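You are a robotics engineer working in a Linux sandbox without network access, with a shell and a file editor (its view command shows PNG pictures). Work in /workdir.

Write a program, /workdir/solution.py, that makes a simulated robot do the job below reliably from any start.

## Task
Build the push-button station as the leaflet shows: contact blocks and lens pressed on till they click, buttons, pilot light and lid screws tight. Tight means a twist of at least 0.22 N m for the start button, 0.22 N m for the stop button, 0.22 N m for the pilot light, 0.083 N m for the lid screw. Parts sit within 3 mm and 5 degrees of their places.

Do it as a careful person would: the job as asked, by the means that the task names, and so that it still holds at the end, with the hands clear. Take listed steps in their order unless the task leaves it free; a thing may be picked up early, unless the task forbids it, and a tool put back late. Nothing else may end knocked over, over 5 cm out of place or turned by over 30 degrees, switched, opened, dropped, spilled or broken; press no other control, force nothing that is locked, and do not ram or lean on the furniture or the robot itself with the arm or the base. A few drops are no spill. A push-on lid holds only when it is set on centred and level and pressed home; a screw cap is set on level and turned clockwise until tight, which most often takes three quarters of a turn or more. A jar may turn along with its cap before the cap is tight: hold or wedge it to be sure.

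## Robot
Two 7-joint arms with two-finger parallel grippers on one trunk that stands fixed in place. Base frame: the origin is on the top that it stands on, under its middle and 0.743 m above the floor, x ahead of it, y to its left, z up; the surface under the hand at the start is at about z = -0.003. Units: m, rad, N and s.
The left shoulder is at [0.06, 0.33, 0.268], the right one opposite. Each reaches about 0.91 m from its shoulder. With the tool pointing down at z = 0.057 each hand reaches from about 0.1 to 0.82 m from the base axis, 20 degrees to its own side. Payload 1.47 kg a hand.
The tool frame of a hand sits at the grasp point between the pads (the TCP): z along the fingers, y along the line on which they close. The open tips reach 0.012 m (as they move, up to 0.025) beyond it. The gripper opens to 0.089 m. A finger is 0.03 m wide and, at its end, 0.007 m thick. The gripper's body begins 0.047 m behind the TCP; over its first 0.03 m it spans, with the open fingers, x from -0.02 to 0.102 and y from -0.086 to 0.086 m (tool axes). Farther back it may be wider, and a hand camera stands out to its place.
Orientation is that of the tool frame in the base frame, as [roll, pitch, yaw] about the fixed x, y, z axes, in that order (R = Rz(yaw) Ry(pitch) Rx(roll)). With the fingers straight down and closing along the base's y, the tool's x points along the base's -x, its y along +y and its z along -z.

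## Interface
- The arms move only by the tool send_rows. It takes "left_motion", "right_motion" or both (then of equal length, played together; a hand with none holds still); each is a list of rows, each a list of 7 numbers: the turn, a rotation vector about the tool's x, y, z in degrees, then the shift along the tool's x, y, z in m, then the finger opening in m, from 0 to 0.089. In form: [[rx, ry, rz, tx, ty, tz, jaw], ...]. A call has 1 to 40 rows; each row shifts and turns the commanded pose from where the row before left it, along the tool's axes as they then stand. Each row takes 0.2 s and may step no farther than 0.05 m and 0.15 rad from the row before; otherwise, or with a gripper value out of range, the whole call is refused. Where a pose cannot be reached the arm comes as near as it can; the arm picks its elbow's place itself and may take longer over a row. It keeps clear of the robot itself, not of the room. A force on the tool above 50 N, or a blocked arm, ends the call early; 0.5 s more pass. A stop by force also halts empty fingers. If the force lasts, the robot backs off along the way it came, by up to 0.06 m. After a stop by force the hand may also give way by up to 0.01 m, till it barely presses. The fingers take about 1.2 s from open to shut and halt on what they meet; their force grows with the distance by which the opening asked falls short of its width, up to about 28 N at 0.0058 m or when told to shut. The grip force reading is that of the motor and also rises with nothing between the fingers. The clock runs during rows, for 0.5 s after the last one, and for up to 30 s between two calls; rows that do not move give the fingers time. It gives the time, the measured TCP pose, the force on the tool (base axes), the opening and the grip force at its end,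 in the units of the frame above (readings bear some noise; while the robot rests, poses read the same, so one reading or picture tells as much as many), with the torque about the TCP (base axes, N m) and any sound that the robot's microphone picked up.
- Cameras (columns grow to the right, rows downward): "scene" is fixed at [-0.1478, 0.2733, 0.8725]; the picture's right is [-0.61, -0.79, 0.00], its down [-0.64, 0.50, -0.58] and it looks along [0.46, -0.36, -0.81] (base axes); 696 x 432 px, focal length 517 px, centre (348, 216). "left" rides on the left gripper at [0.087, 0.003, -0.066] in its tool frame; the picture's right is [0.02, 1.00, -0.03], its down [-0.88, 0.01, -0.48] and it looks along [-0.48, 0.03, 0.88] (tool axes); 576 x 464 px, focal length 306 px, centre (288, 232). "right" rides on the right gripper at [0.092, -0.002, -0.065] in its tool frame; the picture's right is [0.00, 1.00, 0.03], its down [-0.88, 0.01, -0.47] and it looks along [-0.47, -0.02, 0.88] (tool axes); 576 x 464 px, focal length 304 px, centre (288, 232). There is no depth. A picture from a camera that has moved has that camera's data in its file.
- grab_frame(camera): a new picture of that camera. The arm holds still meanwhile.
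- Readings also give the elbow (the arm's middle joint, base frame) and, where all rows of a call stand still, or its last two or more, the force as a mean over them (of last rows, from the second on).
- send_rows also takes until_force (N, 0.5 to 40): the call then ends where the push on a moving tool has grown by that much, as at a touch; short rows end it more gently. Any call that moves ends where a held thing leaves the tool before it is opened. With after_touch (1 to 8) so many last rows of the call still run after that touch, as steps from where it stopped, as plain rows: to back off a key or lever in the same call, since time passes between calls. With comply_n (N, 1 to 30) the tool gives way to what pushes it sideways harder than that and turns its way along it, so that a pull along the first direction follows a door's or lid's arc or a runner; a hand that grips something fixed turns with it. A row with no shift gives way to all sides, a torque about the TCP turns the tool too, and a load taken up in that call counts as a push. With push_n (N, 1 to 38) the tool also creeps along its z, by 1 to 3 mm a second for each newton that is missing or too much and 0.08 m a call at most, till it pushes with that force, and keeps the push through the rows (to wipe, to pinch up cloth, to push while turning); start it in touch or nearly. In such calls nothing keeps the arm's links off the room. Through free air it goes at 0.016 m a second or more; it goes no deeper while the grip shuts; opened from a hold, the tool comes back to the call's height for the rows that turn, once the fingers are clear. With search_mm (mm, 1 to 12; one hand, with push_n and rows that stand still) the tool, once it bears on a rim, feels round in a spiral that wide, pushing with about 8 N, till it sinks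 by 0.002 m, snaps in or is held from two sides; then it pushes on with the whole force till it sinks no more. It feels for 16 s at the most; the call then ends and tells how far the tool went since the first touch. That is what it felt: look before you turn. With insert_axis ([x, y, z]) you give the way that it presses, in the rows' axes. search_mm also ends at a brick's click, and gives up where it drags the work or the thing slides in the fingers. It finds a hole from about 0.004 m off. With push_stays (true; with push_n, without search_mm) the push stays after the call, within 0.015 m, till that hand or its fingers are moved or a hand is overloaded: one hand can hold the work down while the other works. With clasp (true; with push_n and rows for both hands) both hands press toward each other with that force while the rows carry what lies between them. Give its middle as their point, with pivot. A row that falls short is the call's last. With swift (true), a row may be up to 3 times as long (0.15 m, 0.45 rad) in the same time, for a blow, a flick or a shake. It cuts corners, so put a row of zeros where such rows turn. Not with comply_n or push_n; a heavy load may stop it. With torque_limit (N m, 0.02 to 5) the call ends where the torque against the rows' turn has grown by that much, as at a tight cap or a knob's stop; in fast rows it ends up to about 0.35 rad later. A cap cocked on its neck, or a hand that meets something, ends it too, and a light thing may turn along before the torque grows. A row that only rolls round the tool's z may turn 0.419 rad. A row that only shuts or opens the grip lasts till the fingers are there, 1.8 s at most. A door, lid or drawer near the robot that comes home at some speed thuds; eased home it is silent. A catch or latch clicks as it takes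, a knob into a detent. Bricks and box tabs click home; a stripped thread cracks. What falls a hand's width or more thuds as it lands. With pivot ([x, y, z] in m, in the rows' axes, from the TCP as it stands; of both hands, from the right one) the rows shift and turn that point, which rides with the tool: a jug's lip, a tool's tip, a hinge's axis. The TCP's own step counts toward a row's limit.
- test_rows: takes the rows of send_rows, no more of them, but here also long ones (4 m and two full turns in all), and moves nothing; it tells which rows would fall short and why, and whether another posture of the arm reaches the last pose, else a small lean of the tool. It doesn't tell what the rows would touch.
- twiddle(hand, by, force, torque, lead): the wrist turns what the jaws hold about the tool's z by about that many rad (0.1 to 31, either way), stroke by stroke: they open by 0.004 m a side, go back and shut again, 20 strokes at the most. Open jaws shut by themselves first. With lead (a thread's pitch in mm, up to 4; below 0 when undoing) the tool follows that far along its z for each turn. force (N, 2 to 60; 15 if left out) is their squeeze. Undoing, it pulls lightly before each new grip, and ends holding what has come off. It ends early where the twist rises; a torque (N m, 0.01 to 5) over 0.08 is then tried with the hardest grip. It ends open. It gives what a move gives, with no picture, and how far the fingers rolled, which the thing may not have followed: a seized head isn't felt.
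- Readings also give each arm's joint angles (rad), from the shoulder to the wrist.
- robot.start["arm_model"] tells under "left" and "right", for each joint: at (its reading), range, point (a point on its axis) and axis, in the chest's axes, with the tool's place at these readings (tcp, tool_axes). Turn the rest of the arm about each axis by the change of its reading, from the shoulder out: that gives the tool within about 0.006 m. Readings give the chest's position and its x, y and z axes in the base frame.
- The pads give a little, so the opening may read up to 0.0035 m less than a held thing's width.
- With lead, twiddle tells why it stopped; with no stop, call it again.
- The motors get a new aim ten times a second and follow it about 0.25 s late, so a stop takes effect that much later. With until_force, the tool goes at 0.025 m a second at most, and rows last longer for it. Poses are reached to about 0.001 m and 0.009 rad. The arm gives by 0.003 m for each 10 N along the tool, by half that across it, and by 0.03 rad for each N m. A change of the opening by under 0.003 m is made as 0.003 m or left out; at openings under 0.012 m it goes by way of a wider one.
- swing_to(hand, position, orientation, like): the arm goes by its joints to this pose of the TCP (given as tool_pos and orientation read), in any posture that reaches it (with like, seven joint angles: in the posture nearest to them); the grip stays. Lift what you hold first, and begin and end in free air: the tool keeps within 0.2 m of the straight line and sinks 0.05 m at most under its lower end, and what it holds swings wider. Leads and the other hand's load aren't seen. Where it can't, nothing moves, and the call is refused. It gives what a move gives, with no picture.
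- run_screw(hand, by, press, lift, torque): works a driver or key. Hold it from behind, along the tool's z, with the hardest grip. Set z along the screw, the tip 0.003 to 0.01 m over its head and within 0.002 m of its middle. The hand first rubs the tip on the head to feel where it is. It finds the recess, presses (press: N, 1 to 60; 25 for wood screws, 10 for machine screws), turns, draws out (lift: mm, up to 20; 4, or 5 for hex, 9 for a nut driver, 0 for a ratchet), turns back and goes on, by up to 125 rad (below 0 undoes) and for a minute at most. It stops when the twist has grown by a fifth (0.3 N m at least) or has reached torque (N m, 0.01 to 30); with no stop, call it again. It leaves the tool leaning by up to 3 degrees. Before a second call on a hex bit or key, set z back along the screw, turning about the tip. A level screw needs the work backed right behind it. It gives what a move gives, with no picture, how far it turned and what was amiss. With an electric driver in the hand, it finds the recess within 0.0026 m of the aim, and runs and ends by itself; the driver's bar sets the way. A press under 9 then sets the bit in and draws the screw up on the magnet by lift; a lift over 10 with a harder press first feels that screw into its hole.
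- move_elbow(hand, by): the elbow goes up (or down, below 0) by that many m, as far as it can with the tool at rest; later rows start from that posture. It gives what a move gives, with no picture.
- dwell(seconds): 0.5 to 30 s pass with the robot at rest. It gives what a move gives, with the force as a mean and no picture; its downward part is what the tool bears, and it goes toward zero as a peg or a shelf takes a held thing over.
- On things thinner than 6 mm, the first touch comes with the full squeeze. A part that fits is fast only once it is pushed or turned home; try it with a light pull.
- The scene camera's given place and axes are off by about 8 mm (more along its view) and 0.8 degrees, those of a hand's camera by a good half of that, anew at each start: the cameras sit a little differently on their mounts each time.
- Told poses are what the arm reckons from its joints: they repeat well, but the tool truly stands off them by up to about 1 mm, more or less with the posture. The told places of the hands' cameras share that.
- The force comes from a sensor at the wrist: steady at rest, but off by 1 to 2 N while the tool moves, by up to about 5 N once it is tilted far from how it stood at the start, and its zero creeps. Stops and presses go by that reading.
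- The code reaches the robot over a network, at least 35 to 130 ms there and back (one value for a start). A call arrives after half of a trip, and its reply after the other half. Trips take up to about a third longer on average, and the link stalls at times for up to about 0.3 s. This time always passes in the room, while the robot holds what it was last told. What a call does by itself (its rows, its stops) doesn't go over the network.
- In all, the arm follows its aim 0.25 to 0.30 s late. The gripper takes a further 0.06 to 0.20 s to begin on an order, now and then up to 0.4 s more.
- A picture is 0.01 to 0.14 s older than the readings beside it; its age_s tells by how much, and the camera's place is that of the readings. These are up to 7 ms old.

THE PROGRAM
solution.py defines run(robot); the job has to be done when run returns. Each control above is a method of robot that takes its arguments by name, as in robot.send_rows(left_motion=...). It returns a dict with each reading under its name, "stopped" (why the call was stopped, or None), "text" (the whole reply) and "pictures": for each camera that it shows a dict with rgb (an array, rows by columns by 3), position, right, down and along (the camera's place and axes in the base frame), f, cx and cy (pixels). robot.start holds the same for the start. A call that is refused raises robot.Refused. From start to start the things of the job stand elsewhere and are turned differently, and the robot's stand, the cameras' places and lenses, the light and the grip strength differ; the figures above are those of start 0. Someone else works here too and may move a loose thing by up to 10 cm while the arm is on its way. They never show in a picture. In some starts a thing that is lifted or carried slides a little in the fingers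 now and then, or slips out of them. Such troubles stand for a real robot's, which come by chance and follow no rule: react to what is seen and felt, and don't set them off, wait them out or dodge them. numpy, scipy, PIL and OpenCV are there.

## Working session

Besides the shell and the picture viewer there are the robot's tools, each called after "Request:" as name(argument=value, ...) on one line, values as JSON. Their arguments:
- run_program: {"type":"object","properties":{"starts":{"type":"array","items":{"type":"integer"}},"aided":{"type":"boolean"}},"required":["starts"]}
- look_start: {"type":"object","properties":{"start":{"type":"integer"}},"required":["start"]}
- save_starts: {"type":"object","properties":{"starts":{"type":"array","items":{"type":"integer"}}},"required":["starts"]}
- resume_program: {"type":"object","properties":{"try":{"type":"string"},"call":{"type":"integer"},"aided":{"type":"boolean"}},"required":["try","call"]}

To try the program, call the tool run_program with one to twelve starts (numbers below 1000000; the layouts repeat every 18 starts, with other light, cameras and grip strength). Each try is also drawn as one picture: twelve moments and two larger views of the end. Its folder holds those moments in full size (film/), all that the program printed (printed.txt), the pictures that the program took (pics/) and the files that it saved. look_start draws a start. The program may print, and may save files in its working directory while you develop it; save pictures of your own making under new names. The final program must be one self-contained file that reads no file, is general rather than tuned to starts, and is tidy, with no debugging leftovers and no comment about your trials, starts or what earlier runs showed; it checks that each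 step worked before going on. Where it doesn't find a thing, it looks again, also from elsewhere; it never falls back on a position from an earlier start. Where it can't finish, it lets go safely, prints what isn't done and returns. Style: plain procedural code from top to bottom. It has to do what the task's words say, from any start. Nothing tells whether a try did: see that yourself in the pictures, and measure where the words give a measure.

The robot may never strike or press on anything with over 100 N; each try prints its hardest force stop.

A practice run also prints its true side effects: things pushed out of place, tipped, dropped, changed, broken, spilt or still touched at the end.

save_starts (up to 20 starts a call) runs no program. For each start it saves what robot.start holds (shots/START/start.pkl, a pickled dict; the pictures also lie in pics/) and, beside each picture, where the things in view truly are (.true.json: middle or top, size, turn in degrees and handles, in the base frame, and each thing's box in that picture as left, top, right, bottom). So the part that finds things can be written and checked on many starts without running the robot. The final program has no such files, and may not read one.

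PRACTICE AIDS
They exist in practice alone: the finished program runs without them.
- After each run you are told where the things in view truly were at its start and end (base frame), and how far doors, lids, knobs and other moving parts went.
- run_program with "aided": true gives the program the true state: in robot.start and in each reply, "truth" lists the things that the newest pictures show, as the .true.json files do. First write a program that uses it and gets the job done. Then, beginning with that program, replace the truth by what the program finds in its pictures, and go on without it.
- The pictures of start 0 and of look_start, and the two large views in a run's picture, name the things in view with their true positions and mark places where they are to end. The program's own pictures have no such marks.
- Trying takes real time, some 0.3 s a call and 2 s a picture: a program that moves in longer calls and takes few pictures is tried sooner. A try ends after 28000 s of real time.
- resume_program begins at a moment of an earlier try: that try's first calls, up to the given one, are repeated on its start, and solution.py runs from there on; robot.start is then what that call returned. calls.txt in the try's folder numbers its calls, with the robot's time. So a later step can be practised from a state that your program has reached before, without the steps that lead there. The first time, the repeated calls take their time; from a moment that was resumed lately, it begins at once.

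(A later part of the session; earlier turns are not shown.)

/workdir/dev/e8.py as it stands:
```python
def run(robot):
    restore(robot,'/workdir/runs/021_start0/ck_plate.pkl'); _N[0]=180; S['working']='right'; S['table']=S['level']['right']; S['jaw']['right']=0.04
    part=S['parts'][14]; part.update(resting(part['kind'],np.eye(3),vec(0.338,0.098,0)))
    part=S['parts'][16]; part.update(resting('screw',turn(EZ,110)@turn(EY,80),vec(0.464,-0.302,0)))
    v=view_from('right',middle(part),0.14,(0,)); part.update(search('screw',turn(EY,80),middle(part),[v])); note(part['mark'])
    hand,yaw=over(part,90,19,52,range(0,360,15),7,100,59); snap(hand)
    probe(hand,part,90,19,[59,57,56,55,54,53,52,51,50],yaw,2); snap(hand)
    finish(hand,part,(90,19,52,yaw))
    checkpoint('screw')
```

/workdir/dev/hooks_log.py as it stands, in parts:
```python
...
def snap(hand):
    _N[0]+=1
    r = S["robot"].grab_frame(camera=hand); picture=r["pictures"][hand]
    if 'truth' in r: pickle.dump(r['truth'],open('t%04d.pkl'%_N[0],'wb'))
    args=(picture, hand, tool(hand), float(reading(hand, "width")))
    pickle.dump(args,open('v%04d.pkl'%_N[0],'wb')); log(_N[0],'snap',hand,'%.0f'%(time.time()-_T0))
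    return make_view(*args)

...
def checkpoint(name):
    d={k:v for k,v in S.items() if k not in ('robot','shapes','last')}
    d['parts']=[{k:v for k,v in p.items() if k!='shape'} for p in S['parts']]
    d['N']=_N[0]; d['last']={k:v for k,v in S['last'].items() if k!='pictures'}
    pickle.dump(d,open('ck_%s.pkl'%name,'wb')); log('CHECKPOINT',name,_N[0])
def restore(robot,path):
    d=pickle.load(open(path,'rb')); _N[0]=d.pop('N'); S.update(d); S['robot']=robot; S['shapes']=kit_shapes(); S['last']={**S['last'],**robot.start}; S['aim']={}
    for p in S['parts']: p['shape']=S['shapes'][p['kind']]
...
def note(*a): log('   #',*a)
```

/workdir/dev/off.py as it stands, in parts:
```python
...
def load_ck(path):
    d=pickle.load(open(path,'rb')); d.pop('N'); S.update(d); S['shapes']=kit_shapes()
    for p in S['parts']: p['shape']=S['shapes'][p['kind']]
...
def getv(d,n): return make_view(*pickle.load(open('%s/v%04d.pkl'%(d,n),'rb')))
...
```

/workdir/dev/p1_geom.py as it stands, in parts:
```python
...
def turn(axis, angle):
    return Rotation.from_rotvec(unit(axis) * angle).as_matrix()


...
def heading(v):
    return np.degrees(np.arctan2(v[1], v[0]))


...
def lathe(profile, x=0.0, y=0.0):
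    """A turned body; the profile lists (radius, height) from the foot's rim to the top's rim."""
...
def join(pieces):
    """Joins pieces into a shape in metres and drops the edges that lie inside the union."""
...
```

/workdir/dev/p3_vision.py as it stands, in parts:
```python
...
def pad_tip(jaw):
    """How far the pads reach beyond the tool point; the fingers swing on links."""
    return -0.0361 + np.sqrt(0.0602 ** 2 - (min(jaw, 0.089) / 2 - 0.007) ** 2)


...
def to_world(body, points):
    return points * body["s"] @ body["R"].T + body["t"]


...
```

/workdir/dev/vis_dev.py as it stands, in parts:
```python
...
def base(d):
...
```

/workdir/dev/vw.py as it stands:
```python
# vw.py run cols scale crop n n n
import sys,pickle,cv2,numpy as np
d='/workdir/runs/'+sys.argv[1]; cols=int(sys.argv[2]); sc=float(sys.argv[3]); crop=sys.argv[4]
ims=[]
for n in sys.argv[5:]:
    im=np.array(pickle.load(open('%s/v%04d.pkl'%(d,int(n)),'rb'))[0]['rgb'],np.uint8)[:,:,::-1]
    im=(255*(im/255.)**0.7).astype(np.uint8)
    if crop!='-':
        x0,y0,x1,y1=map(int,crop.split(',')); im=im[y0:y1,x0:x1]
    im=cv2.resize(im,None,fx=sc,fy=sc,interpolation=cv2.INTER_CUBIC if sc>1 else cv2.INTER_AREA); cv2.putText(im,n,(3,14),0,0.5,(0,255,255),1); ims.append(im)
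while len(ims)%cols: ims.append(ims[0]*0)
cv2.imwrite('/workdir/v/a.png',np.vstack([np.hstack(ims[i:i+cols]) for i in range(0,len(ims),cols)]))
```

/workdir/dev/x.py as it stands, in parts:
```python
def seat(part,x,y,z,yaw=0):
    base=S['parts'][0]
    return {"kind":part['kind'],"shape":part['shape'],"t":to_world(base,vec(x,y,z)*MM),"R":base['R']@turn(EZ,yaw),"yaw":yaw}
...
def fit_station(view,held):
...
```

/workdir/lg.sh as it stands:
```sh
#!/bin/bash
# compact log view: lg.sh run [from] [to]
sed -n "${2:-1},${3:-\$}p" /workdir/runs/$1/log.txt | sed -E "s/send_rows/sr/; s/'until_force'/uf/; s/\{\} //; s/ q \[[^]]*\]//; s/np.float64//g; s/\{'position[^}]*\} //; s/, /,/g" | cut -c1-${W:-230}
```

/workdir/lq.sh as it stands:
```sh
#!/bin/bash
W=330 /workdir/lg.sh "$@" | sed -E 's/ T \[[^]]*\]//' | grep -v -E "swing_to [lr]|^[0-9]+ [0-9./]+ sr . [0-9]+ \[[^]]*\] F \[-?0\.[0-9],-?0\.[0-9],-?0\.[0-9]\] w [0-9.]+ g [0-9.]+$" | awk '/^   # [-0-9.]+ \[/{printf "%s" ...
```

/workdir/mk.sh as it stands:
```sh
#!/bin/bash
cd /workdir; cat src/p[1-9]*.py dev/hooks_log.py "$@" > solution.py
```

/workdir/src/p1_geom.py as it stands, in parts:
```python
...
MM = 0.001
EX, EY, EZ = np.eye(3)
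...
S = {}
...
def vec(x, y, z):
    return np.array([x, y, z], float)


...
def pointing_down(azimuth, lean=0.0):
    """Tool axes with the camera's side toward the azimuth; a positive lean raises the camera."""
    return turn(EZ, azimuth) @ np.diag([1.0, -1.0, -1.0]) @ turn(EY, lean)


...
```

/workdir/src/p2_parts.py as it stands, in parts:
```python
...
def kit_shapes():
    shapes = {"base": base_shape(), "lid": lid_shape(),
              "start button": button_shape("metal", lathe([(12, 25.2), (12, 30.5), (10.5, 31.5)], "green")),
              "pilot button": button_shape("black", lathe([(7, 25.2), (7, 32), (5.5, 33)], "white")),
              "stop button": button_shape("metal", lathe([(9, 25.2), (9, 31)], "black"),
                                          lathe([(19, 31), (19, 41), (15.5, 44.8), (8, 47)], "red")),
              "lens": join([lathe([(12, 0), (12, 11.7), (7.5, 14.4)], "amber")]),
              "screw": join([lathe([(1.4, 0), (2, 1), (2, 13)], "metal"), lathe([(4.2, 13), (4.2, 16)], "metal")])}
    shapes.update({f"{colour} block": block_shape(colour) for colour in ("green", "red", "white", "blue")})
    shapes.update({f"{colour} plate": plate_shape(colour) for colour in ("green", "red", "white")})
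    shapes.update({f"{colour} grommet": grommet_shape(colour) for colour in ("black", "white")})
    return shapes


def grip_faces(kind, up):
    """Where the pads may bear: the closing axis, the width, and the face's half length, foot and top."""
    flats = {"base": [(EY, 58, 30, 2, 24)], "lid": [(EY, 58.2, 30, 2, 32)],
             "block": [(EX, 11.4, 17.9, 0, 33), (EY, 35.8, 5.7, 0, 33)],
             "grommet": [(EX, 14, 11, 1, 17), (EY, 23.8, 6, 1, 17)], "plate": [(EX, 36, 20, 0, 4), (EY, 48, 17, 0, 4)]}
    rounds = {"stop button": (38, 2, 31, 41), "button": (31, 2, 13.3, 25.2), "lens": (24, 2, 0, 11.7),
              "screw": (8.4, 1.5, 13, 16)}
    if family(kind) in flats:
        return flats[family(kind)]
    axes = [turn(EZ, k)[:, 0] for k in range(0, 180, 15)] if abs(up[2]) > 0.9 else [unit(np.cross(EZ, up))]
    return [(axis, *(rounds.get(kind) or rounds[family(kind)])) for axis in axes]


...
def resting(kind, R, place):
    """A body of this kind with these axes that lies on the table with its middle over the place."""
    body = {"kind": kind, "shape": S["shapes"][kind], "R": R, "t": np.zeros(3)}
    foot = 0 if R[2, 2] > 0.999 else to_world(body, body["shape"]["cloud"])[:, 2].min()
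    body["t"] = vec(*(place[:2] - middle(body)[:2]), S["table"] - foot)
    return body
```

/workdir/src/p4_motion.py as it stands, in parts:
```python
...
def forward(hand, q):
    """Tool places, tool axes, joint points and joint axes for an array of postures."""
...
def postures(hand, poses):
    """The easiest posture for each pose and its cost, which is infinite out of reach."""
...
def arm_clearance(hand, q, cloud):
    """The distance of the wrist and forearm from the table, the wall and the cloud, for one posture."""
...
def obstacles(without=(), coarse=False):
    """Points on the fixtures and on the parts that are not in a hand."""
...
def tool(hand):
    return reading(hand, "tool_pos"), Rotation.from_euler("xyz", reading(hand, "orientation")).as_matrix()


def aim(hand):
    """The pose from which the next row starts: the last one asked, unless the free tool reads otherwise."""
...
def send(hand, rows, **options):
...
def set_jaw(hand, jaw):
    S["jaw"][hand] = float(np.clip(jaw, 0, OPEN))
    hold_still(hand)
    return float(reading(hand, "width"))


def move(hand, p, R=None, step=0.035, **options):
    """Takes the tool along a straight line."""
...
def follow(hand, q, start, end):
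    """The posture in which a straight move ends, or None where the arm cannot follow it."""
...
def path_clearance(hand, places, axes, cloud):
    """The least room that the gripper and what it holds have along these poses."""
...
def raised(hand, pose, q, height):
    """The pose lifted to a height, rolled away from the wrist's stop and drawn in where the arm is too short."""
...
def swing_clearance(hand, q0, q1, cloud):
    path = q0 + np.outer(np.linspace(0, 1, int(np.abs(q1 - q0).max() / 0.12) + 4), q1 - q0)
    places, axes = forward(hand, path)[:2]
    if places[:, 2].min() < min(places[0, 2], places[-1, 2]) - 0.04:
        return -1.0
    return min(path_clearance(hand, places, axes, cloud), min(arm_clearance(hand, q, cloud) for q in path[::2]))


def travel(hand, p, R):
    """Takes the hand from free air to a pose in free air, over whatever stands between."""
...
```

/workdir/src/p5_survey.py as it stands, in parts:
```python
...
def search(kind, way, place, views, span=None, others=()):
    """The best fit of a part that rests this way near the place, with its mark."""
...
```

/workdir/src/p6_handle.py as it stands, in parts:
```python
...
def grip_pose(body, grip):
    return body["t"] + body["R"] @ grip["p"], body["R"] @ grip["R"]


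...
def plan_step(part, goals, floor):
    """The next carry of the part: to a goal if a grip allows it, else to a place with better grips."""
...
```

Request:
resume_program(try="021_start0", call=180)

```text
start 0: the program crashed; ended at 278 s after 11 calls; force stops 0; side effects: st screw is still touched; picture: runs/025_start0/film.png
truly, at the start (base frame, m): button box base middle [0.339, -0.104, 0.024], turned -98.0 degrees; cable grommet middle [0.334, 0.081, 0.006], turned -97.0 degrees; blanking grommet middle [0.457, -0.252, 0.006], turned -76.0 degrees; button box lid middle [0.373, 0.236, 0.015], turned -158.0 degrees; green legend plate middle [0.515, -0.371, -0.001], turned 177.0 degrees; red legend plate middle [0.384, -0.471, -0.001], turned -113.0 degrees; white legend plate middle [0.262, -0.249, -0.001], turned -119.0 degrees; green contact block middle [0.375, -0.3, 0.003], turned 163.0 degrees; green contact block middle [0.223, 0.121, 0.003], turned 79.0 degrees; red contact block middle [0.477, 0.1, 0.003], turned 89.0 degrees; red contact block middle [0.445, -0.141, 0.003], turned 160.0 degrees; white contact block middle [0.186, 0.012, 0.003], turned 127.0 degrees; blue contact block middle [0.429, -0.046, 0.003], turned -178.0 degrees; start button middle [0.209, -0.556, 0.013], turned -30.0 degrees; stop button middle [0.431, -0.365, 0.014], turned -80.0 degrees; pilot light middle [0.159, -0.406, 0.013], turned 155.0 degrees
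truly, at the end (base frame, m): button box base middle [0.339, -0.105, 0.024], turned -98.0 degrees; cable grommet middle [0.344, -0.008, 0.012], turned -99.0 degrees; button box lid middle [0.339, -0.105, 0.039], turned -98.0 degrees; green legend plate middle [0.515, -0.371, -0.001], turned 177.0 degrees; red legend plate middle [0.384, -0.471, -0.001], turned -113.0 degrees; white legend plate middle [0.329, -0.155, 0.056], turned -98.0 degrees; green contact block middle [0.375, -0.3, 0.003], turned 163.0 degrees; red contact block middle [0.477, 0.1, 0.003], turned 89.0 degrees; red contact block middle [0.445, -0.141, 0.003], turned 160.0 degrees; white contact block middle [0.186, 0.012, 0.003], turned 127.0 degrees; blue contact block middle [0.429, -0.046, 0.003], turned -178.0 degrees; stop button middle [0.431, -0.365, 0.014], turned -80.0 degrees; pilot light middle [0.339, 0.101, 0.013], turned -82.0 degrees; lid screw middle [0.464, -0.302, 0.051], turned -61.0 degrees; button station leaflet middle [0.661, -0.215, 0.134], turned -90.0 degrees; red screwdriver middle [0.408, -0.561, 0.103], turned -112.0 degrees
Traceback (most recent call last):
  File "solution.py", line 1474, in run
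    hand,yaw=over(part,90,19,52,range(0,360,15),7,100,59); snap(hand)
             ~~~~^^^^^^^^^^^^^^^^^^^^^^^^^^^^^^^^^^^^^^^^
  File "solution.py", line 1451, in over
    assert travel(hand,*tool_for(part,seat(part,x,y,high,yaw)))
           ~~~~~~^^^^^^^^^^^^^^^^^^^^^^^^^^^^^^^^^^^^^^^^^^^^^^
AssertionError
```

```bash
cd /workdir; cut -c1-250 runs/025_start0/log.txt; python dev/vw.py 025_start0 4 1 - $(grep snap runs/025_start0/log.txt | cut -d' ' -f1)
```

```text
181 266.7/2 swing_to r 0 {'position': [0.438, -0.293, 0.087]} [438.3, -293.2, 86.9] F [0.0, 0.4, -0.4] T [-0.06, 0.01, 0.0] w 0.0392 g 0.2 q [0.2, -0.0, -0.1, 2.6, -0.0, 0.6, 0.6]
182 267.4/2 send_rows r 1 {} [438.0, -292.8, 58.1] F [-0.1, 0.2, -0.6] T [-0.04, -0.01, -0.01] w 0.0392 g 0.0 q [0.2, 0.0, -0.1, 2.6, 0.0, 0.5, 0.6]
183 snap right 2
   # 0.5484004500127995
   # plan screw 4.37 right True [-19.8, 0.0, 26.7] lean 0 [344.9, -194.5, 48.5] 0.2
184 268.6/3 send_rows r 1 {} [437.3, -292.7, 87.0] F [0.0, 0.5, -0.4] T [-0.08, 0.02, -0.01] w 0.0392 g 0.0 q [0.2, -0.1, -0.1, 2.6, -0.0, 0.6, 0.6]
185 271.1/5 swing_to r 0 {'position': [0.47, -0.289, 0.088]} [470.2, -289.1, 87.7] F [-0.3, 0.0, -0.6] T [-0.01, -0.04, 0.0] w 0.0392 g 0.0 q [0.2, 0.0, -0.1, 2.4, 0.0, 0.7, -1.0]
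186 272.3/5 send_rows r 1 {} [470.2, -289.0, 87.6] F [-0.2, 0.0, -0.5] T [0.0, -0.03, 0.0] w 0.0204 g 0.1 q [0.2, 0.0, -0.1, 2.4, 0.0, 0.7, -1.0]
187 snap right 6
   # settle screw [-0.4, -0.6, 0.0] [-0.   0.  -0.5] 0.5350659901940413
188 273.2/6 send_rows r 1 {} [470.2, -289.6, 67.8] F [0.1, 0.3, -0.5] T [-0.05, 0.03, 0.0] w 0.0204 g 0.0 q [0.2, 0.1, -0.1, 2.4, 0.0, 0.6, -1.0]
189 275.6/7 send_rows r 5 {'until_force': 8} [470.4, -289.5, 22.9] F [0.1, 0.4, -0.2] T [-0.05, 0.02, 0.0] w 0.0204 g 0.1 q [0.1, 0.2, -0.0, 2.5, 0.0, 0.5, -1.0]
190 276.9/8 send_rows r 1 {} [470.1, -289.6, 22.7] F [-0.2, 0.2, -0.3] T [-0.03, -0.02, -0.01] w 0.0088 g 28.3 q [0.1, 0.2, -0.0, 2.5, 0.0, 0.5, -1.0]
191 278.1/10 send_rows r 3 {} [470.1, -289.9, 72.8] F [-0.1, 0.4, -0.5] T [-0.06, -0.02, -0.01] w 0.0088 g 28.0 q [0.1, 0.1, -0.0, 2.4, -0.0, 0.6, -1.0]
```

View /workdir/v/a.png

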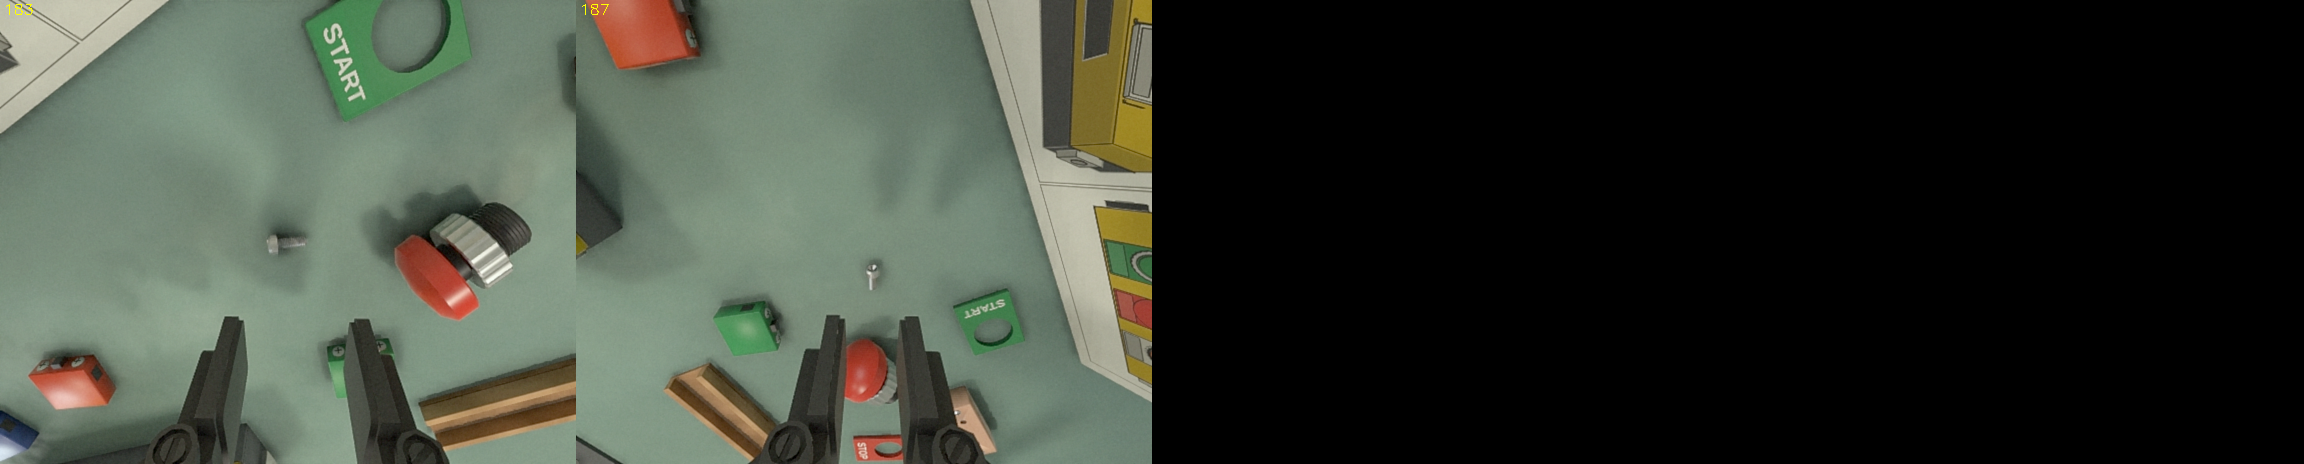

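```bash
cd /workdir; export OMP_NUM_THREADS=1 OPENBLAS_NUM_THREADS=1; python - <<'E'
s=open('/workdir/src/p2_parts.py').read()
s=s.replace('''join([lathe([(1.4, 0), (2, 1), (2, 13)], "metal"), lathe([(4.2, 13), (4.2, 16)], "metal")])''','''join([lathe([(1.5, 0), (2.2, 1), (2.2, 14)], "metal"),
                             lathe([(4.6, 14), (4.6, 16.6), (3, 17.6)], "metal")])''').replace('"screw": (8.4, 1.5, 13, 16)','"screw": (9.3, 1.5, 14, 16.6)')
open('/workdir/src/p2_parts.py','w').write(s)
E
cat > dev/t8.py <<'E'
exec(open('/workdir/dev/off.py').read()); exec(open('/workdir/src/p6_handle.py').read()); exec(open('/workdir/dev/x.py').read())
load_ck('runs/021_start0/ck_plate.pkl'); S['working']='right'
part=S['parts'][14]; part.update(resting(part['kind'],np.eye(3),vec(0.338,0.098,0)))
part=S['parts'][16]; v=getv('runs/025_start0',183); part.update(search('screw',turn(EY,80),vec(0.464,-0.302,0),[v])); print(part['mark'])
(cost,hand,grip,goal),last=plan_step(part,[seat(part,90,19,52,k) for k in range(0,360,15)],(EZ,0.007))
p,R=grip_pose(goal,grip); print(cost,p,R.round(2)); p=p+0.048*EZ
cloud=obstacles([part],coarse=True); q1=postures(hand,[(p,R)])[0][0]; print(q1.round(2))
q0=np.array([0.1, 0.1, -0.0, 2.4, -0.0, 0.6, -1.0]); t0=[a[0] for a in forward(hand,q0[None])[:2]]
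for height in S["table"] + np.array([0.09, 0.12, 0.15, 0.19, 0.25, 0.32, 0.39]):
    over_start, over_goal = raised(hand, t0, q0,height), raised(hand, (p, R), q1,height)
    qa, qb = follow(hand, q0, t0, over_start), follow(hand, q1, (p, R), over_goal)
    print(height,qb if qb is None else (qb.round(2),swing_clearance(hand,qa,qb,cloud),arm_clearance(hand,qb,cloud)))
print(S['arm']['right']['point'].round(3),S['arm']['right']['tcp'])
for x in (0.2,0.3,0.4):
  for az in range(-180,1,30):
    R=pointing_down(az+180,80); q,c=postures('right',[(vec(x,-0.09,0.08)-0.02*R[:,2],R)]); print(x,az,R[:,2].round(1),c.round(1),q.round(1),forward('right',q)[2][0][3:,2].round(2))
E
python dev/t8.py
```

```text
0.4971581849555256
3.615210815347467 [ 0.35658629 -0.21004297  0.07596791] [[-0.1   0.8  -0.59]
 [ 0.14  0.6   0.79]
 [ 0.98  0.   -0.17]]
[-0.22  0.51  0.03  2.13  0.73  1.77 -2.79]
0.08746946554850966 (array([-0.22,  0.51,  0.03,  2.13,  0.73,  1.77, -2.79]), np.float64(0.022506818457193545), np.float64(0.08574005942168755))
0.11746946554850966 (array([-0.22,  0.51,  0.03,  2.13,  0.73,  1.77, -2.79]), -1.0, np.float64(0.08574005942168755))
0.14746946554850968 (array([-0.21,  0.45,  0.02,  2.13,  0.74,  1.81, -2.67]), -1.0, np.float64(0.08587973204072363))
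0.18746946554850968 (array([-0.22,  0.35,  0.02,  2.14,  0.75,  1.88, -2.61]), -1.0, np.float64(0.09347193155010666))
0.24746946554850968 (array([-0.23,  0.23,  0.01,  2.12,  0.78,  1.99, -2.52]), -1.0, np.float64(0.12145303939172741))
0.3174694655485097 (array([-0.24,  0.12,  0.01,  2.07,  0.83,  2.12, -2.39]), -1.0, np.float64(0.17257029505075144))
0.3874694655485097 (array([-0.25,  0.04,  0.  ,  1.97,  0.9 ,  2.24, -2.24]), -1.0, np.float64(0.24638447944981862))
[[ 0.06  -0.33   0.268]
 [ 0.06  -0.33   0.268]
 [-0.036 -0.506  0.482]
 [ 0.005 -0.493  0.511]
 [ 0.305 -0.324  0.579]
 [ 0.305 -0.324  0.579]
 [ 0.368 -0.281  0.482]] [ 0.3675596  -0.28098385  0.3322    ]
0.2 -180 [ 1.   0.  -0.2] [2.6] [[ 2.3  0.3 -0.3  2.7 -1.1  1.4  3. ]] [0.53 0.2  0.2  0.11]
0.2 -150 [ 0.9  0.5 -0.2] [inf] [[ 1.9  0.2  0.3  3.1 -1.6  1.5 -3. ]] [0.54 0.19 0.19 0.1 ]
0.2 -120 [ 0.5  0.9 -0.2] [inf] [[ 1.2  1.2 -0.3  3.1  3.   2.6 -3. ]] [0.33 0.11 0.11 0.03]
0.2 -90 [ 0.   1.  -0.2] [inf] [[ 0.1 -0.  -0.1  3.1  1.5  1.4 -3. ]] [0.56 0.23 0.23 0.13]
0.2 -60 [-0.5  0.9 -0.2] [2.6] [[-0.2  0.3  0.3  2.7  1.1  1.4 -3. ]] [0.53 0.2  0.2  0.11]
0.2 -30 [-0.9  0.5 -0.2] [1.6] [[ 0.2  0.5  0.   2.3  0.8  1.6 -2.9]] [0.5  0.2  0.2  0.11]
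0.2 0 [-1.   0.  -0.2] [1.4] [[ 0.5  0.7  0.   2.   0.5  1.8 -2.9]] [0.47 0.2  0.2  0.11]
0.3 -180 [ 1.   0.  -0.2] [3.7] [[ 2.7  0.6 -1.   2.8 -1.3  0.9  3. ]] [0.5  0.2  0.2  0.11]
0.3 -150 [ 0.9  0.5 -0.2] [inf] [[-2.4 -0.4  3.   3.1  3.   1.7 -3. ]] [0.52 0.17 0.17 0.08]
0.3 -120 [ 0.5  0.9 -0.2] [inf] [[ 1.2  0.5 -0.9  3.1  2.4  1.8 -3. ]] [0.51 0.18 0.18 0.09]
0.3 -90 [ 0.   1.  -0.2] [3.6] [[-1.2  0.6  1.   2.8  1.3  0.9 -3. ]] [0.5  0.2  0.2  0.11]
0.3 -60 [-0.5  0.9 -0.2] [1.5] [[ 0.   0.5  0.   2.4  1.1  1.5 -2.9]] [0.51 0.2  0.2  0.11]
0.3 -30 [-0.9  0.5 -0.2] [0.9] [[ 0.2  0.7  0.   2.   0.7  1.7 -2.8]] [0.46 0.2  0.2  0.11]
0.3 0 [-1.   0.  -0.2] [1.] [[ 0.4  0.9  0.   1.6  0.4  2.  -2.8]] [0.41 0.2  0.2  0.11]
0.4 -180 [ 1.   0.  -0.2] [3.7] [[ 0.7  0.3  0.5  2.7 -2.   1.5  3. ]] [0.53 0.2  0.2  0.11]
0.4 -150 [ 0.9  0.5 -0.2] [inf] [[-2.1 -0.2  2.6  3.   3.   1.4 -3. ]] [0.55 0.21 0.21 0.12]
0.4 -120 [ 0.5  0.9 -0.2] [4.6] [[ 0.9  0.3 -0.7  2.9  2.3  1.5 -3. ]] [0.53 0.2  0.2  0.11]
0.4 -90 [ 0.   1.  -0.2] [1.9] [[-0.   0.4  0.   2.5  1.5  1.4 -2.9]] [0.51 0.2  0.2  0.11]
0.4 -60 [-0.5  0.9 -0.2] [0.7] [[-0.   0.7  0.   2.   1.   1.6 -2.7]] [0.47 0.2  0.2  0.11]
0.4 -30 [-0.9  0.5 -0.2] [0.5] [[ 0.1  0.9  0.1  1.5  0.7  1.9 -2.7]] [0.4  0.19 0.19 0.11]
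0.4 0 [-1.   0.  -0.2] [0.6] [[ 0.3  1.3  0.   0.9  0.4  2.3 -2.7]] [0.31 0.19 0.19 0.11]
```

```bash
cd /workdir; python - <<'E'
s=open('/workdir/src/p4_motion.py').read()
s=s.replace('''    if places[:, 2].min() < min(places[0, 2], places[-1, 2]) - 0.04:
        return -1.0
    return min(path_clearance(hand, places, axes, cloud), min(arm_clearance(hand, q, cloud) for q in path[::2]))
''','''    return min(path_clearance(hand, places, axes, cloud), min(arm_clearance(hand, q, cloud) for q in path[::2]),
               places[:, 2].min() - S["table"] - 0.04)
''')
open('/workdir/src/p4_motion.py','w').write(s)
E
./mk.sh dev/x.py dev/e8.py
```

```text
(no output)
```

Request:
resume_program(try="021_start0", call=180)

```text
start 0: the program ran to its end; ended at 295 s after 31 calls; force stops 0; side effects: none; picture: runs/026_start0/film.png
truly, at the start (base frame, m): button box base middle [0.339, -0.104, 0.024], turned -98.0 degrees; cable grommet middle [0.334, 0.081, 0.006], turned -97.0 degrees; blanking grommet middle [0.457, -0.252, 0.006], turned -76.0 degrees; button box lid middle [0.373, 0.236, 0.015], turned -158.0 degrees; green legend plate middle [0.515, -0.371, -0.001], turned 177.0 degrees; red legend plate middle [0.384, -0.471, -0.001], turned -113.0 degrees; white legend plate middle [0.262, -0.249, -0.001], turned -119.0 degrees; green contact block middle [0.375, -0.3, 0.003], turned 163.0 degrees; green contact block middle [0.223, 0.121, 0.003], turned 79.0 degrees; red contact block middle [0.477, 0.1, 0.003], turned 89.0 degrees; red contact block middle [0.445, -0.141, 0.003], turned 160.0 degrees; white contact block middle [0.186, 0.012, 0.003], turned 127.0 degrees; blue contact block middle [0.429, -0.046, 0.003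], turned -178.0 degrees; start button middle [0.209, -0.556, 0.013], turned -30.0 degrees; stop button middle [0.431, -0.365, 0.014], turned -80.0 degrees; pilot light middle [0.159, -0.406, 0.013], turned 155.0 degrees
truly, at the end (base frame, m): button box base middle [0.339, -0.105, 0.024], turned -98.0 degrees; cable grommet middle [0.344, -0.008, 0.012], turned -99.0 degrees; button box lid middle [0.339, -0.104, 0.039], turned -98.0 degrees; red legend plate middle [0.384, -0.471, -0.001], turned -113.0 degrees; white legend plate middle [0.329, -0.154, 0.056], turned -98.0 degrees; green contact block middle [0.375, -0.3, 0.003], turned 163.0 degrees; green contact block middle [0.223, 0.121, 0.003], turned 79.0 degrees; red contact block middle [0.477, 0.1, 0.003], turned 89.0 degrees; red contact block middle [0.445, -0.141, 0.003], turned 160.0 degrees; white contact block middle [0.186, 0.012, 0.003], turned 127.0 degrees; blue contact block middle [0.429, -0.046, 0.003], turned -178.0 degrees; stop button middle [0.431, -0.365, 0.014], turned -80.0 degrees; pilot light middle [0.339, 0.101, 0.013], turned -82.0 degrees; amber lens middle [0.181, 0.155, 0.004], turned 25.0 degrees; lid screw middle [0.48, -0.07, 0.001], turned -171.0 degrees; lid screw middle [0.345, -0.195, 0.052], turned -39.0 degrees
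```

```bash
cd /workdir; ./lq.sh 026_start0 | tail -n +7; python dev/vw.py 026_start0 4 1.4 168,164,408,464 $(grep snap runs/026_start0/log.txt | cut -d' ' -f1 | tail -4)
```

```text
189 276.0/8 sr r 5 {uf: 8} [469.6,-288.4,22.6] F [-0.2,0.3,-0.4] w 0.0212 g 0.1
195 snap right 16
   # in hand screw [-0.3,-0.1,0.1] [ 0.   0.5 -0. ] 0.39109985558048943
   # station [-1.5,-0.3,0.0] [-0.01  0.    0.04] 0.7846021047343215
197 285.6/18 sr r 2 {uf: 8} [355.0,-209.8,86.3] F [-0.3,0.6,-0.2] w 0.0088 g 27.8
198 snap right 19   # 59 [90.2,19.0,58.8]   # 57 [90.1,19.1,57.4]   # 56 [89.9,19.2,56.0]   # 55 [89.9,19.0,54.6]   # 54 [89.6,19.2,53.7]   # 53 [90.1,19.1,52.8]   # 52 [89.9,19.1,52.7]   # 51 [89.9,18.8,50.2]   # 50 [89.9,19.0,50.3]
208 snap right 26
211 snap right 28
   # station [0.2,0.4,-0.2] [-0.01  0.   -0.03] 0.7582970684443359
   # placed [90.1,19.1,51.9] 0.19093030947457793
CHECKPOINT screw 211
```

View /workdir/v/a.png

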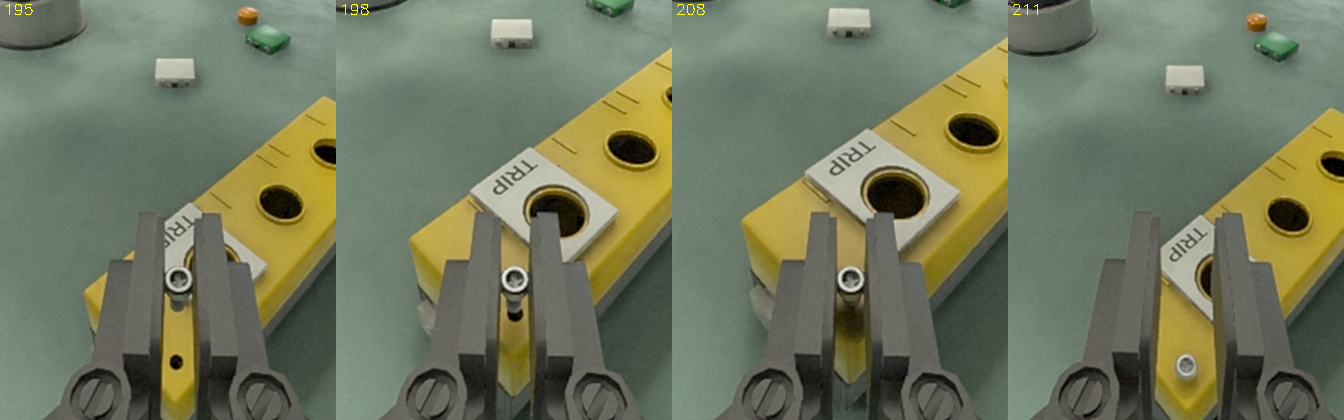

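```bash
cd /workdir
cat > dev/e8.py <<'E'
def twist(hand,deg,step,off,still=0,**o):
    n=int(np.ceil(abs(deg)/step)); p,R=aim(hand); R1=R@turn(EZ,deg); S['aim'][hand]=(p+(R-R1)@off,R1)
    return send(hand,[[0,0,deg/n,0,0,0,S['jaw'][hand]]]*n+[[0]*6+[S['jaw'][hand]]]*still,pivot=off.tolist(),**o)
def run(robot):
    restore(robot,'/workdir/runs/026_start0/ck_screw.pkl'); base=S['parts'][0]
    part=S['parts'][16]; part['seat']=(90,19,47.6,0)
    def hp():
        R=base['R']@pointing_down(180,-25); return to_world(base,vec(-86,0,32)*MM)-R[:,2]*0.02,R
    p,R=hp(); assert travel('left',p+0.07*EZ,R); set_jaw('left',0.075); fit_station(snap('left'),None)
    move('left',*hp(),step=0.01,until_force=8); set_jaw('left',0)
    S['working']=hand='right'; S['table']=S['level'][hand]; off=vec(-0.009,0,0)
    def wp(az,z):
        R=base['R']@pointing_down(az); return to_world(base,vec(90,19,z)*MM)-R@off+EZ*(pad_tip(0.012)+MM),R
    assert travel(hand,*wp(110,110)); set_jaw(hand,0.015); fit_station(snap(hand),None)
    move(hand,*wp(110,72)); snap(hand)
    for z in (62,60,59,58,57,56):
        r=move(hand,*wp(110,z))
        if r[hand+'_force'][2]>1.5: break
    z=58+(tool(hand)[0][2]-wp(0,58)[0][2])*1000; note('lid at',z)
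    for k in range(12):
        move(hand,*wp(110,z+0.9)); set_jaw(hand,0)
        r=twist(hand,200,8,off,torque_limit=0.07)
        if r['stopped']: break
        set_jaw(hand,0.014); twist(hand,-200,8,off)
        if k%2==0: snap(hand)
    checkpoint('tw')
    for k in range(14):
        r=twist(hand,5,5,off,3); a=heading(base['R'].T@tool(hand)[1][:,0]); note(a.round(1))
        if a<-90: set_jaw(hand,0.014); twist(hand,-150,8,off); set_jaw(hand,0)
    snap(hand)
E
./mk.sh dev/x.py dev/e8.py
```

```text
(no output)
```

Request:
resume_program(try="026_start0", call=211)

```text
start 0: the program ran to its end; ended at 428 s after 68 calls; force stops 0; side effects: st lid is still touched; st screw is still touched; picture: runs/027_start0/film.png
truly, at the start (base frame, m): button box base middle [0.339, -0.104, 0.024], turned -98.0 degrees; cable grommet middle [0.334, 0.081, 0.006], turned -97.0 degrees; blanking grommet middle [0.457, -0.252, 0.006], turned -76.0 degrees; button box lid middle [0.373, 0.236, 0.015], turned -158.0 degrees; green legend plate middle [0.515, -0.371, -0.001], turned 177.0 degrees; red legend plate middle [0.384, -0.471, -0.001], turned -113.0 degrees; white legend plate middle [0.262, -0.249, -0.001], turned -119.0 degrees; green contact block middle [0.375, -0.3, 0.003], turned 163.0 degrees; green contact block middle [0.223, 0.121, 0.003], turned 79.0 degrees; red contact block middle [0.477, 0.1, 0.003], turned 89.0 degrees; red contact block middle [0.445, -0.141, 0.003], turned 160.0 degrees; white contact block middle [0.186, 0.012, 0.003], turned 127.0 degrees; blue contact block middle [0.429, -0.046, 0.003], turned -178.0 degrees; start button middle [0.209, -0.556, 0.013], turned -30.0 degrees; stop button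 middle [0.431, -0.365, 0.014], turned -80.0 degrees; pilot light middle [0.159, -0.406, 0.013], turned 155.0 degrees
truly, at the end (base frame, m): button box base middle [0.339, -0.104, 0.024], turned -98.0 degrees; cable grommet middle [0.345, -0.007, 0.012], turned -98.0 degrees; blanking grommet middle [0.316, -0.198, 0.012], turned 82.0 degrees; button box lid middle [0.338, -0.104, 0.039], turned -98.0 degrees; green legend plate middle [0.515, -0.371, -0.001], turned 177.0 degrees; red legend plate middle [0.384, -0.471, -0.001], turned -113.0 degrees; white legend plate middle [0.328, -0.154, 0.056], turned -98.0 degrees; green contact block middle [0.375, -0.3, 0.003], turned 163.0 degrees; green contact block middle [0.223, 0.121, 0.003], turned 79.0 degrees; red contact block middle [0.445, -0.141, 0.003], turned 160.0 degrees; white contact block middle [0.186, 0.012, 0.003], turned 127.0 degrees; blue contact block middle [0.429, -0.046, 0.003], turned -178.0 degrees; start button middle [0.209, -0.556, 0.013], turned -30.0 degrees; stop button middle [0.431, -0.365, 0.014], turned -80.0 degrees; pilot light middle [0.339, 0.101, 0.013], turned -82.0 degrees; amber lens middle [0.181, 0.155, 0.004], turned 25.0 degrees
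```

```bash
cd /workdir; W=250 ./lg.sh 027_start0 | awk '/^   # /{printf "%s",$0; next}{printf "\n%s",$0}' | sed -E "s/ g [0-9.]+//; s/\{'pivot[^}]*\}//"; python dev/vw.py 027_start0 5 1.4 188,214,388,464 $(grep snap runs/027_start0/log.txt | cut -d' ' -f1)
```

```text
212 297.1/26 sr r 6 [354.2,-210.6,316.9] F [-0.1,0.5,0.3] T [-0.04,-0.02,0.02] w 0.0149
213 300.6/28 swing_to r 0 [118.5,-664.5,348.7] F [0.1,0.6,-0.4] T [-0.08,0.03,0.0] w 0.0149
214 304.2/30 swing_to l 0 [349.2,-14.1,117.0] F [0.4,-0.3,0.1] T [0.05,0.05,-0.03] w 0.0524
215 305.4/30 sr l 1 [349.4,-14.0,117.1] F [0.5,-0.3,0.2] T [0.06,0.07,-0.04] w 0.0752
216 snap left 31   # station [1.3,1.7,-0.0] [ 0.   -0.   -0.13] 0.7689098532445727
217 308.9/33 sr l 8 {uf: 8} [351.9,-12.6,47.1] F [0.4,-0.2,0.5] T [0.06,0.05,-0.02] w 0.0752
218 310.8/35 sr l 1 [351.7,-12.7,47.2] F [0.6,-0.6,0.5] T [0.13,0.05,-0.03] w 0.0568
219 313.7/41 swing_to r 0 [353.1,-191.1,129.3] F [-0.3,0.3,0.1] T [-0.05,-0.03,0.0] w 0.0149
220 314.5/43 sr r 1 [353.5,-191.3,129.7] F [0.0,0.3,0.0] T [-0.05,0.01,0.01] w 0.0149
221 snap right 43   # station [-0.8,-2.1,-0.0] [ 0.   -0.   -0.43] 0.733280740216559
222 315.6/46 sr r 2 [351.9,-193.0,92.5] F [-0.5,0.5,-0.4] T [-0.08,-0.05,0.01] w 0.0149
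223 snap right 46
224 316.4/48 sr r 1 [351.6,-192.6,82.7] F [0.1,0.6,-0.4] T [-0.09,0.02,0.0] w 0.0149
225 317.2/50 sr r 1 [352.2,-192.7,81.8] F [0.0,0.3,-0.5] T [-0.04,0.0,0.01] w 0.0149
226 318.0/52 sr r 1 [352.0,-192.5,80.6] F [0.0,0.5,-0.3] T [-0.07,0.01,0.0] w 0.0149
227 318.8/53 sr r 1 [352.9,-193.4,79.6] F [0.1,0.3,-0.7] T [-0.05,0.02,0.0] w 0.0149
228 319.5/55 sr r 1 [352.4,-192.4,78.7] F [-0.7,0.7,2.1] T [-0.09,0.02,0.0] w 0.0149   # lid at 57.49348521715566
229 320.3/56 sr r 1 [351.6,-193.4,78.7] F [-0.2,1.0,0.2] T [-0.09,-0.01,0.0] w 0.0149
230 321.5/59 sr r 1 [351.5,-193.7,79.4] F [0.0,-0.1,-0.3] T [-0.03,0.0,0.0] w 0.0088
231 327.0/75 sr r 25  [334.6,-193.6,79.3] F [-0.3,0.4,-0.7] T [-0.01,-0.03,0.0] w 0.0088
232 328.0/77 sr r 1 [334.8,-193.6,79.4] F [-0.3,0.4,-0.5] T [-0.07,-0.03,0.0] w 0.0136
233 333.6/89 sr r 25  [352.0,-193.4,79.0] F [0.0,0.4,-0.4] T [-0.07,0.0,-0.01] w 0.0136
234 snap right 89
235 334.4/90 sr r 1 [352.0,-193.4,78.9] F [0.0,0.7,-0.2] T [-0.11,0.0,0.0] w 0.0136
236 335.6/93 sr r 1 [352.0,-193.4,79.0] F [0.3,0.6,-0.1] T [-0.09,0.02,0.0] w 0.0088
237 341.6/110 sr r 25  [334.0,-193.5,79.1] F [0.0,0.6,-0.3] T [-0.02,0.04,-0.01] w 0.0088
238 342.5/112 sr r 1 [334.2,-193.5,79.6] F [0.4,0.4,-0.4] T [-0.06,0.06,0.0] w 0.0136
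239 348.1/124 sr r 25  [352.2,-192.3,79.6] F [0.0,0.2,-0.5] T [-0.03,0.01,0.0] w 0.0136
240 348.9/125 sr r 1 [352.1,-192.4,79.5] F [-0.1,0.4,-0.4] T [-0.06,0.0,0.0] w 0.0136
241 350.4/128 sr r 1 [352.0,-192.5,79.4] F [-0.1,0.3,-0.2] T [-0.05,0.0,0.0] w 0.0084
242 356.0/146 sr r 25  [334.3,-193.4,79.0] F [0.3,1.1,-0.5] T [-0.1,-0.01,0.0] w 0.0084
243 357.0/147 sr r 1 [334.3,-193.5,79.3] F [0.0,0.4,-0.5] T [-0.06,0.01,0.0] w 0.0136
244 362.6/159 sr r 25  [352.1,-193.1,79.8] F [-0.1,0.6,-0.3] T [-0.1,0.0,0.0] w 0.0136
245 snap right 159
246 363.4/161 sr r 1 [352.2,-193.1,79.9] F [0.1,0.7,-0.3] T [-0.1,0.03,0.0] w 0.0136
247 364.6/163 sr r 1 [352.2,-193.1,79.8] F [0.2,0.5,-0.1] T [-0.09,0.04,0.0] w 0.0088
248 370.5/182 sr r 25  [334.4,-193.8,79.4] F [0.3,0.0,-0.4] T [-0.06,0.01,-0.01] w 0.0088
249 371.5/184 sr r 1 [334.2,-193.9,79.3] F [-0.1,0.2,-0.7] T [-0.02,-0.02,0.0] w 0.0132
250 377.1/195 sr r 25  [352.6,-193.5,79.4] F [-0.2,0.8,-0.3] T [-0.12,-0.02,0.0] w 0.0132
251 377.9/197 sr r 1 [352.4,-193.6,79.3] F [-0.3,0.6,-0.1] T [-0.09,-0.03,0.0] w 0.0132
252 379.0/199 sr r 1 [351.5,-192.9,79.3] F [-0.4,1.1,0.0] T [-0.13,-0.04,-0.01] w 0.0088
253 384.6/214 sr r 25  [334.2,-193.2,79.2] F [0.4,1.0,-0.5] T [-0.08,0.03,0.0] w 0.0088
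254 385.8/217 sr r 1 [333.9,-193.5,79.6] F [0.0,0.5,-0.6] T [-0.08,0.0,0.0] w 0.0144
255 391.3/227 sr r 25  [352.3,-192.9,79.6] F [0.2,0.2,-0.4] T [-0.04,0.03,0.0] w 0.0144
256 snap right 228
257 392.2/229 sr r 1 [352.0,-193.1,79.4] F [-0.1,0.4,-0.2] T [-0.06,-0.01,0.0] w 0.0144
258 393.5/232 sr r 1 [351.9,-193.2,79.2] F [0.0,0.6,-0.6] T [-0.07,0.02,0.0] w 0.0084
259 399.1/247 sr r 25  [334.4,-193.3,79.2] F [0.0,1.5,-0.2] T [-0.13,-0.01,0.02] w 0.0084
260 400.3/250 sr r 1 [334.5,-193.3,79.2] F [0.2,0.7,-0.3] T [-0.11,0.04,0.0] w 0.0136
261 405.9/261 sr r 25  [352.0,-192.9,79.8] F [-0.1,0.8,-0.4] T [-0.11,-0.01,0.0] w 0.0136
262 406.6/262 sr r 1 [352.1,-193.0,79.7] F [0.0,0.8,-0.1] T [-0.12,0.02,0.01] w 0.0136
263 407.8/265 sr r 1 [351.9,-192.9,79.5] F [0.0,1.1,-0.3] T [-0.1,0.02,0.0] w 0.0088
264 409.1/267 sr r 25  [352.6,-195.5,79.3] F [0.2,0.7,-0.4] T [-0.14,-0.02,-0.02] w 0.0088 stopped in row 4 (right hand): the torque grew by the amount asked; the commanded pose is now the measur
CHECKPOINT tw 264
265 410.5/270 sr r 4  [352.4,-195.9,79.2] F [0.2,-0.1,-0.3] T [-0.1,0.05,0.02] w 0.0088   # 87.2
266 411.8/272 sr r 4  [351.9,-197.0,79.4] F [0.2,0.2,0.0] T [-0.06,0.03,0.03] w 0.0084   # 82.1
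267 413.2/275 sr r 4  [351.8,-197.7,79.6] F [0.1,0.5,-0.2] T [-0.04,0.04,0.02] w 0.0084   # 77.3
268 414.6/277 sr r 4  [351.1,-198.2,79.3] F [0.3,1.7,-0.1] T [-0.07,0.03,0.02] w 0.0084   # 72.4
269 415.9/280 sr r 4  [351.4,-199.1,79.3] F [-0.2,1.7,0.2] T [-0.12,0.0,0.03] w 0.0084   # 67.2
270 417.3/283 sr r 4  [350.9,-199.5,79.3] F [0.6,2.4,-0.6] T [-0.1,0.06,0.03] w 0.0088   # 62.4
271 418.7/285 sr r 4  [350.6,-200.2,79.4] F [0.4,0.7,-0.1] T [-0.12,0.06,0.04] w 0.0088   # 57.2
272 420.1/287 sr r 4  [350.0,-200.8,79.3] F [0.5,1.7,-0.1] T [-0.07,0.01,0.02] w 0.0088   # 52.4
273 421.4/289 sr r 4  [349.4,-201.4,79.3] F [0.9,1.6,-0.1] T [-0.04,0.08,-0.01] w 0.0088   # 47.1
274 422.8/292 sr r 4  [348.9,-202.2,79.4] F [1.0,1.8,-0.1] T [-0.08,0.03,-0.03] w 0.0088   # 42.0
275 424.2/294 sr r 4  [347.8,-201.9,79.2] F [1.1,0.0,-0.1] T [-0.11,0.1,0.0] w 0.0084   # 37.1
276 425.6/297 sr r 4  [347.3,-202.3,79.2] F [0.5,0.1,-0.1] T [-0.07,0.04,0.04] w 0.0084   # 32.2
277 426.9/299 sr r 4  [346.7,-203.0,79.4] F [0.5,1.7,-0.5] T [-0.06,0.02,0.04] w 0.0088   # 27.2
278 428.3/302 sr r 4  [346.0,-202.9,79.2] F [0.5,0.2,0.0] T [-0.1,0.0,0.04] w 0.0088   # 22.3
279 snap right 303
```

View /workdir/v/a.png

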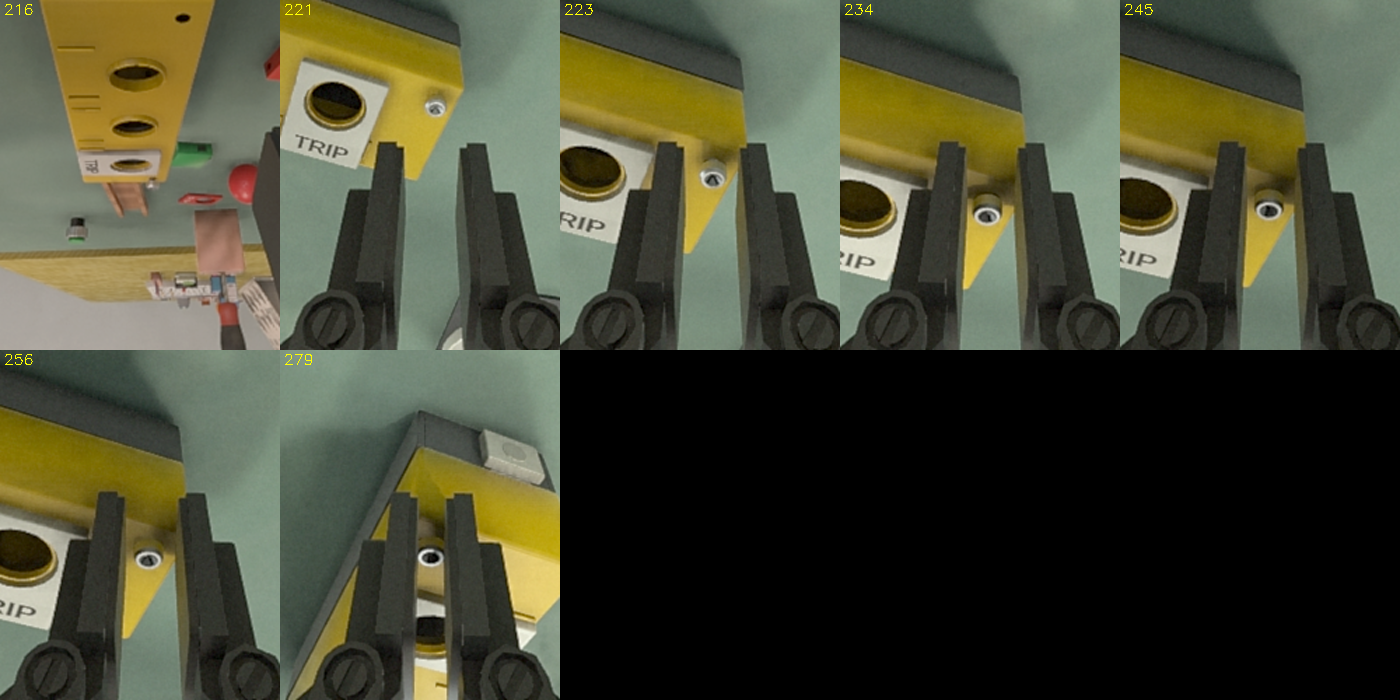

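```bash
cd /workdir; python - <<'E'
s=open('/workdir/dev/hooks_log.py').read()
s=s.replace("    if 'truth' in r: pickle.dump(r['truth'],open('t%04d.pkl'%_N[0],'wb'))","    if 'truth' in r: pickle.dump(r['truth'],open('t%04d.pkl'%_N[0],'wb')); _TR[:]=r['truth']")
s+="_TR=[]\ndef truth(name): return [(t['centre'],t['yaw'],t['tilt']) for t in _TR if name in t['name']]\n"
open('/workdir/dev/hooks_log.py','w').write(s)
E
cat > dev/e8.py <<'E'
def twist(hand,deg,step,off,still=0,**o):
    n=int(np.ceil(abs(deg)/step)); p,R=aim(hand); R1=R@turn(EZ,deg); S['aim'][hand]=(p+(R-R1)@off,R1)
    return send(hand,[[0,0,deg/n,0,0,0,S['jaw'][hand]]]*n+[[0]*6+[S['jaw'][hand]]]*still,pivot=off.tolist(),**o)
def run(robot):
    restore(robot,'/workdir/runs/027_start0/ck_tw.pkl'); base=S['parts'][0]; hand='right'; off=vec(-0.009,0,0); _N[0]=256
    snap(hand); note(truth('lid screw'))
    set_jaw(hand,0); twist(hand,200,8,off); snap(hand); note(truth('lid screw'))
    set_jaw(hand,0.014); twist(hand,-200,8,off); set_jaw(hand,0)
    for k in range(12):
        r=twist(hand,15,5,off,3); a=heading(tool(hand)[1][:,0]); snap(hand); note(a.round(1),truth('lid screw'))
E
./mk.sh dev/x.py dev/e8.py
```

```text
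(no output)
```

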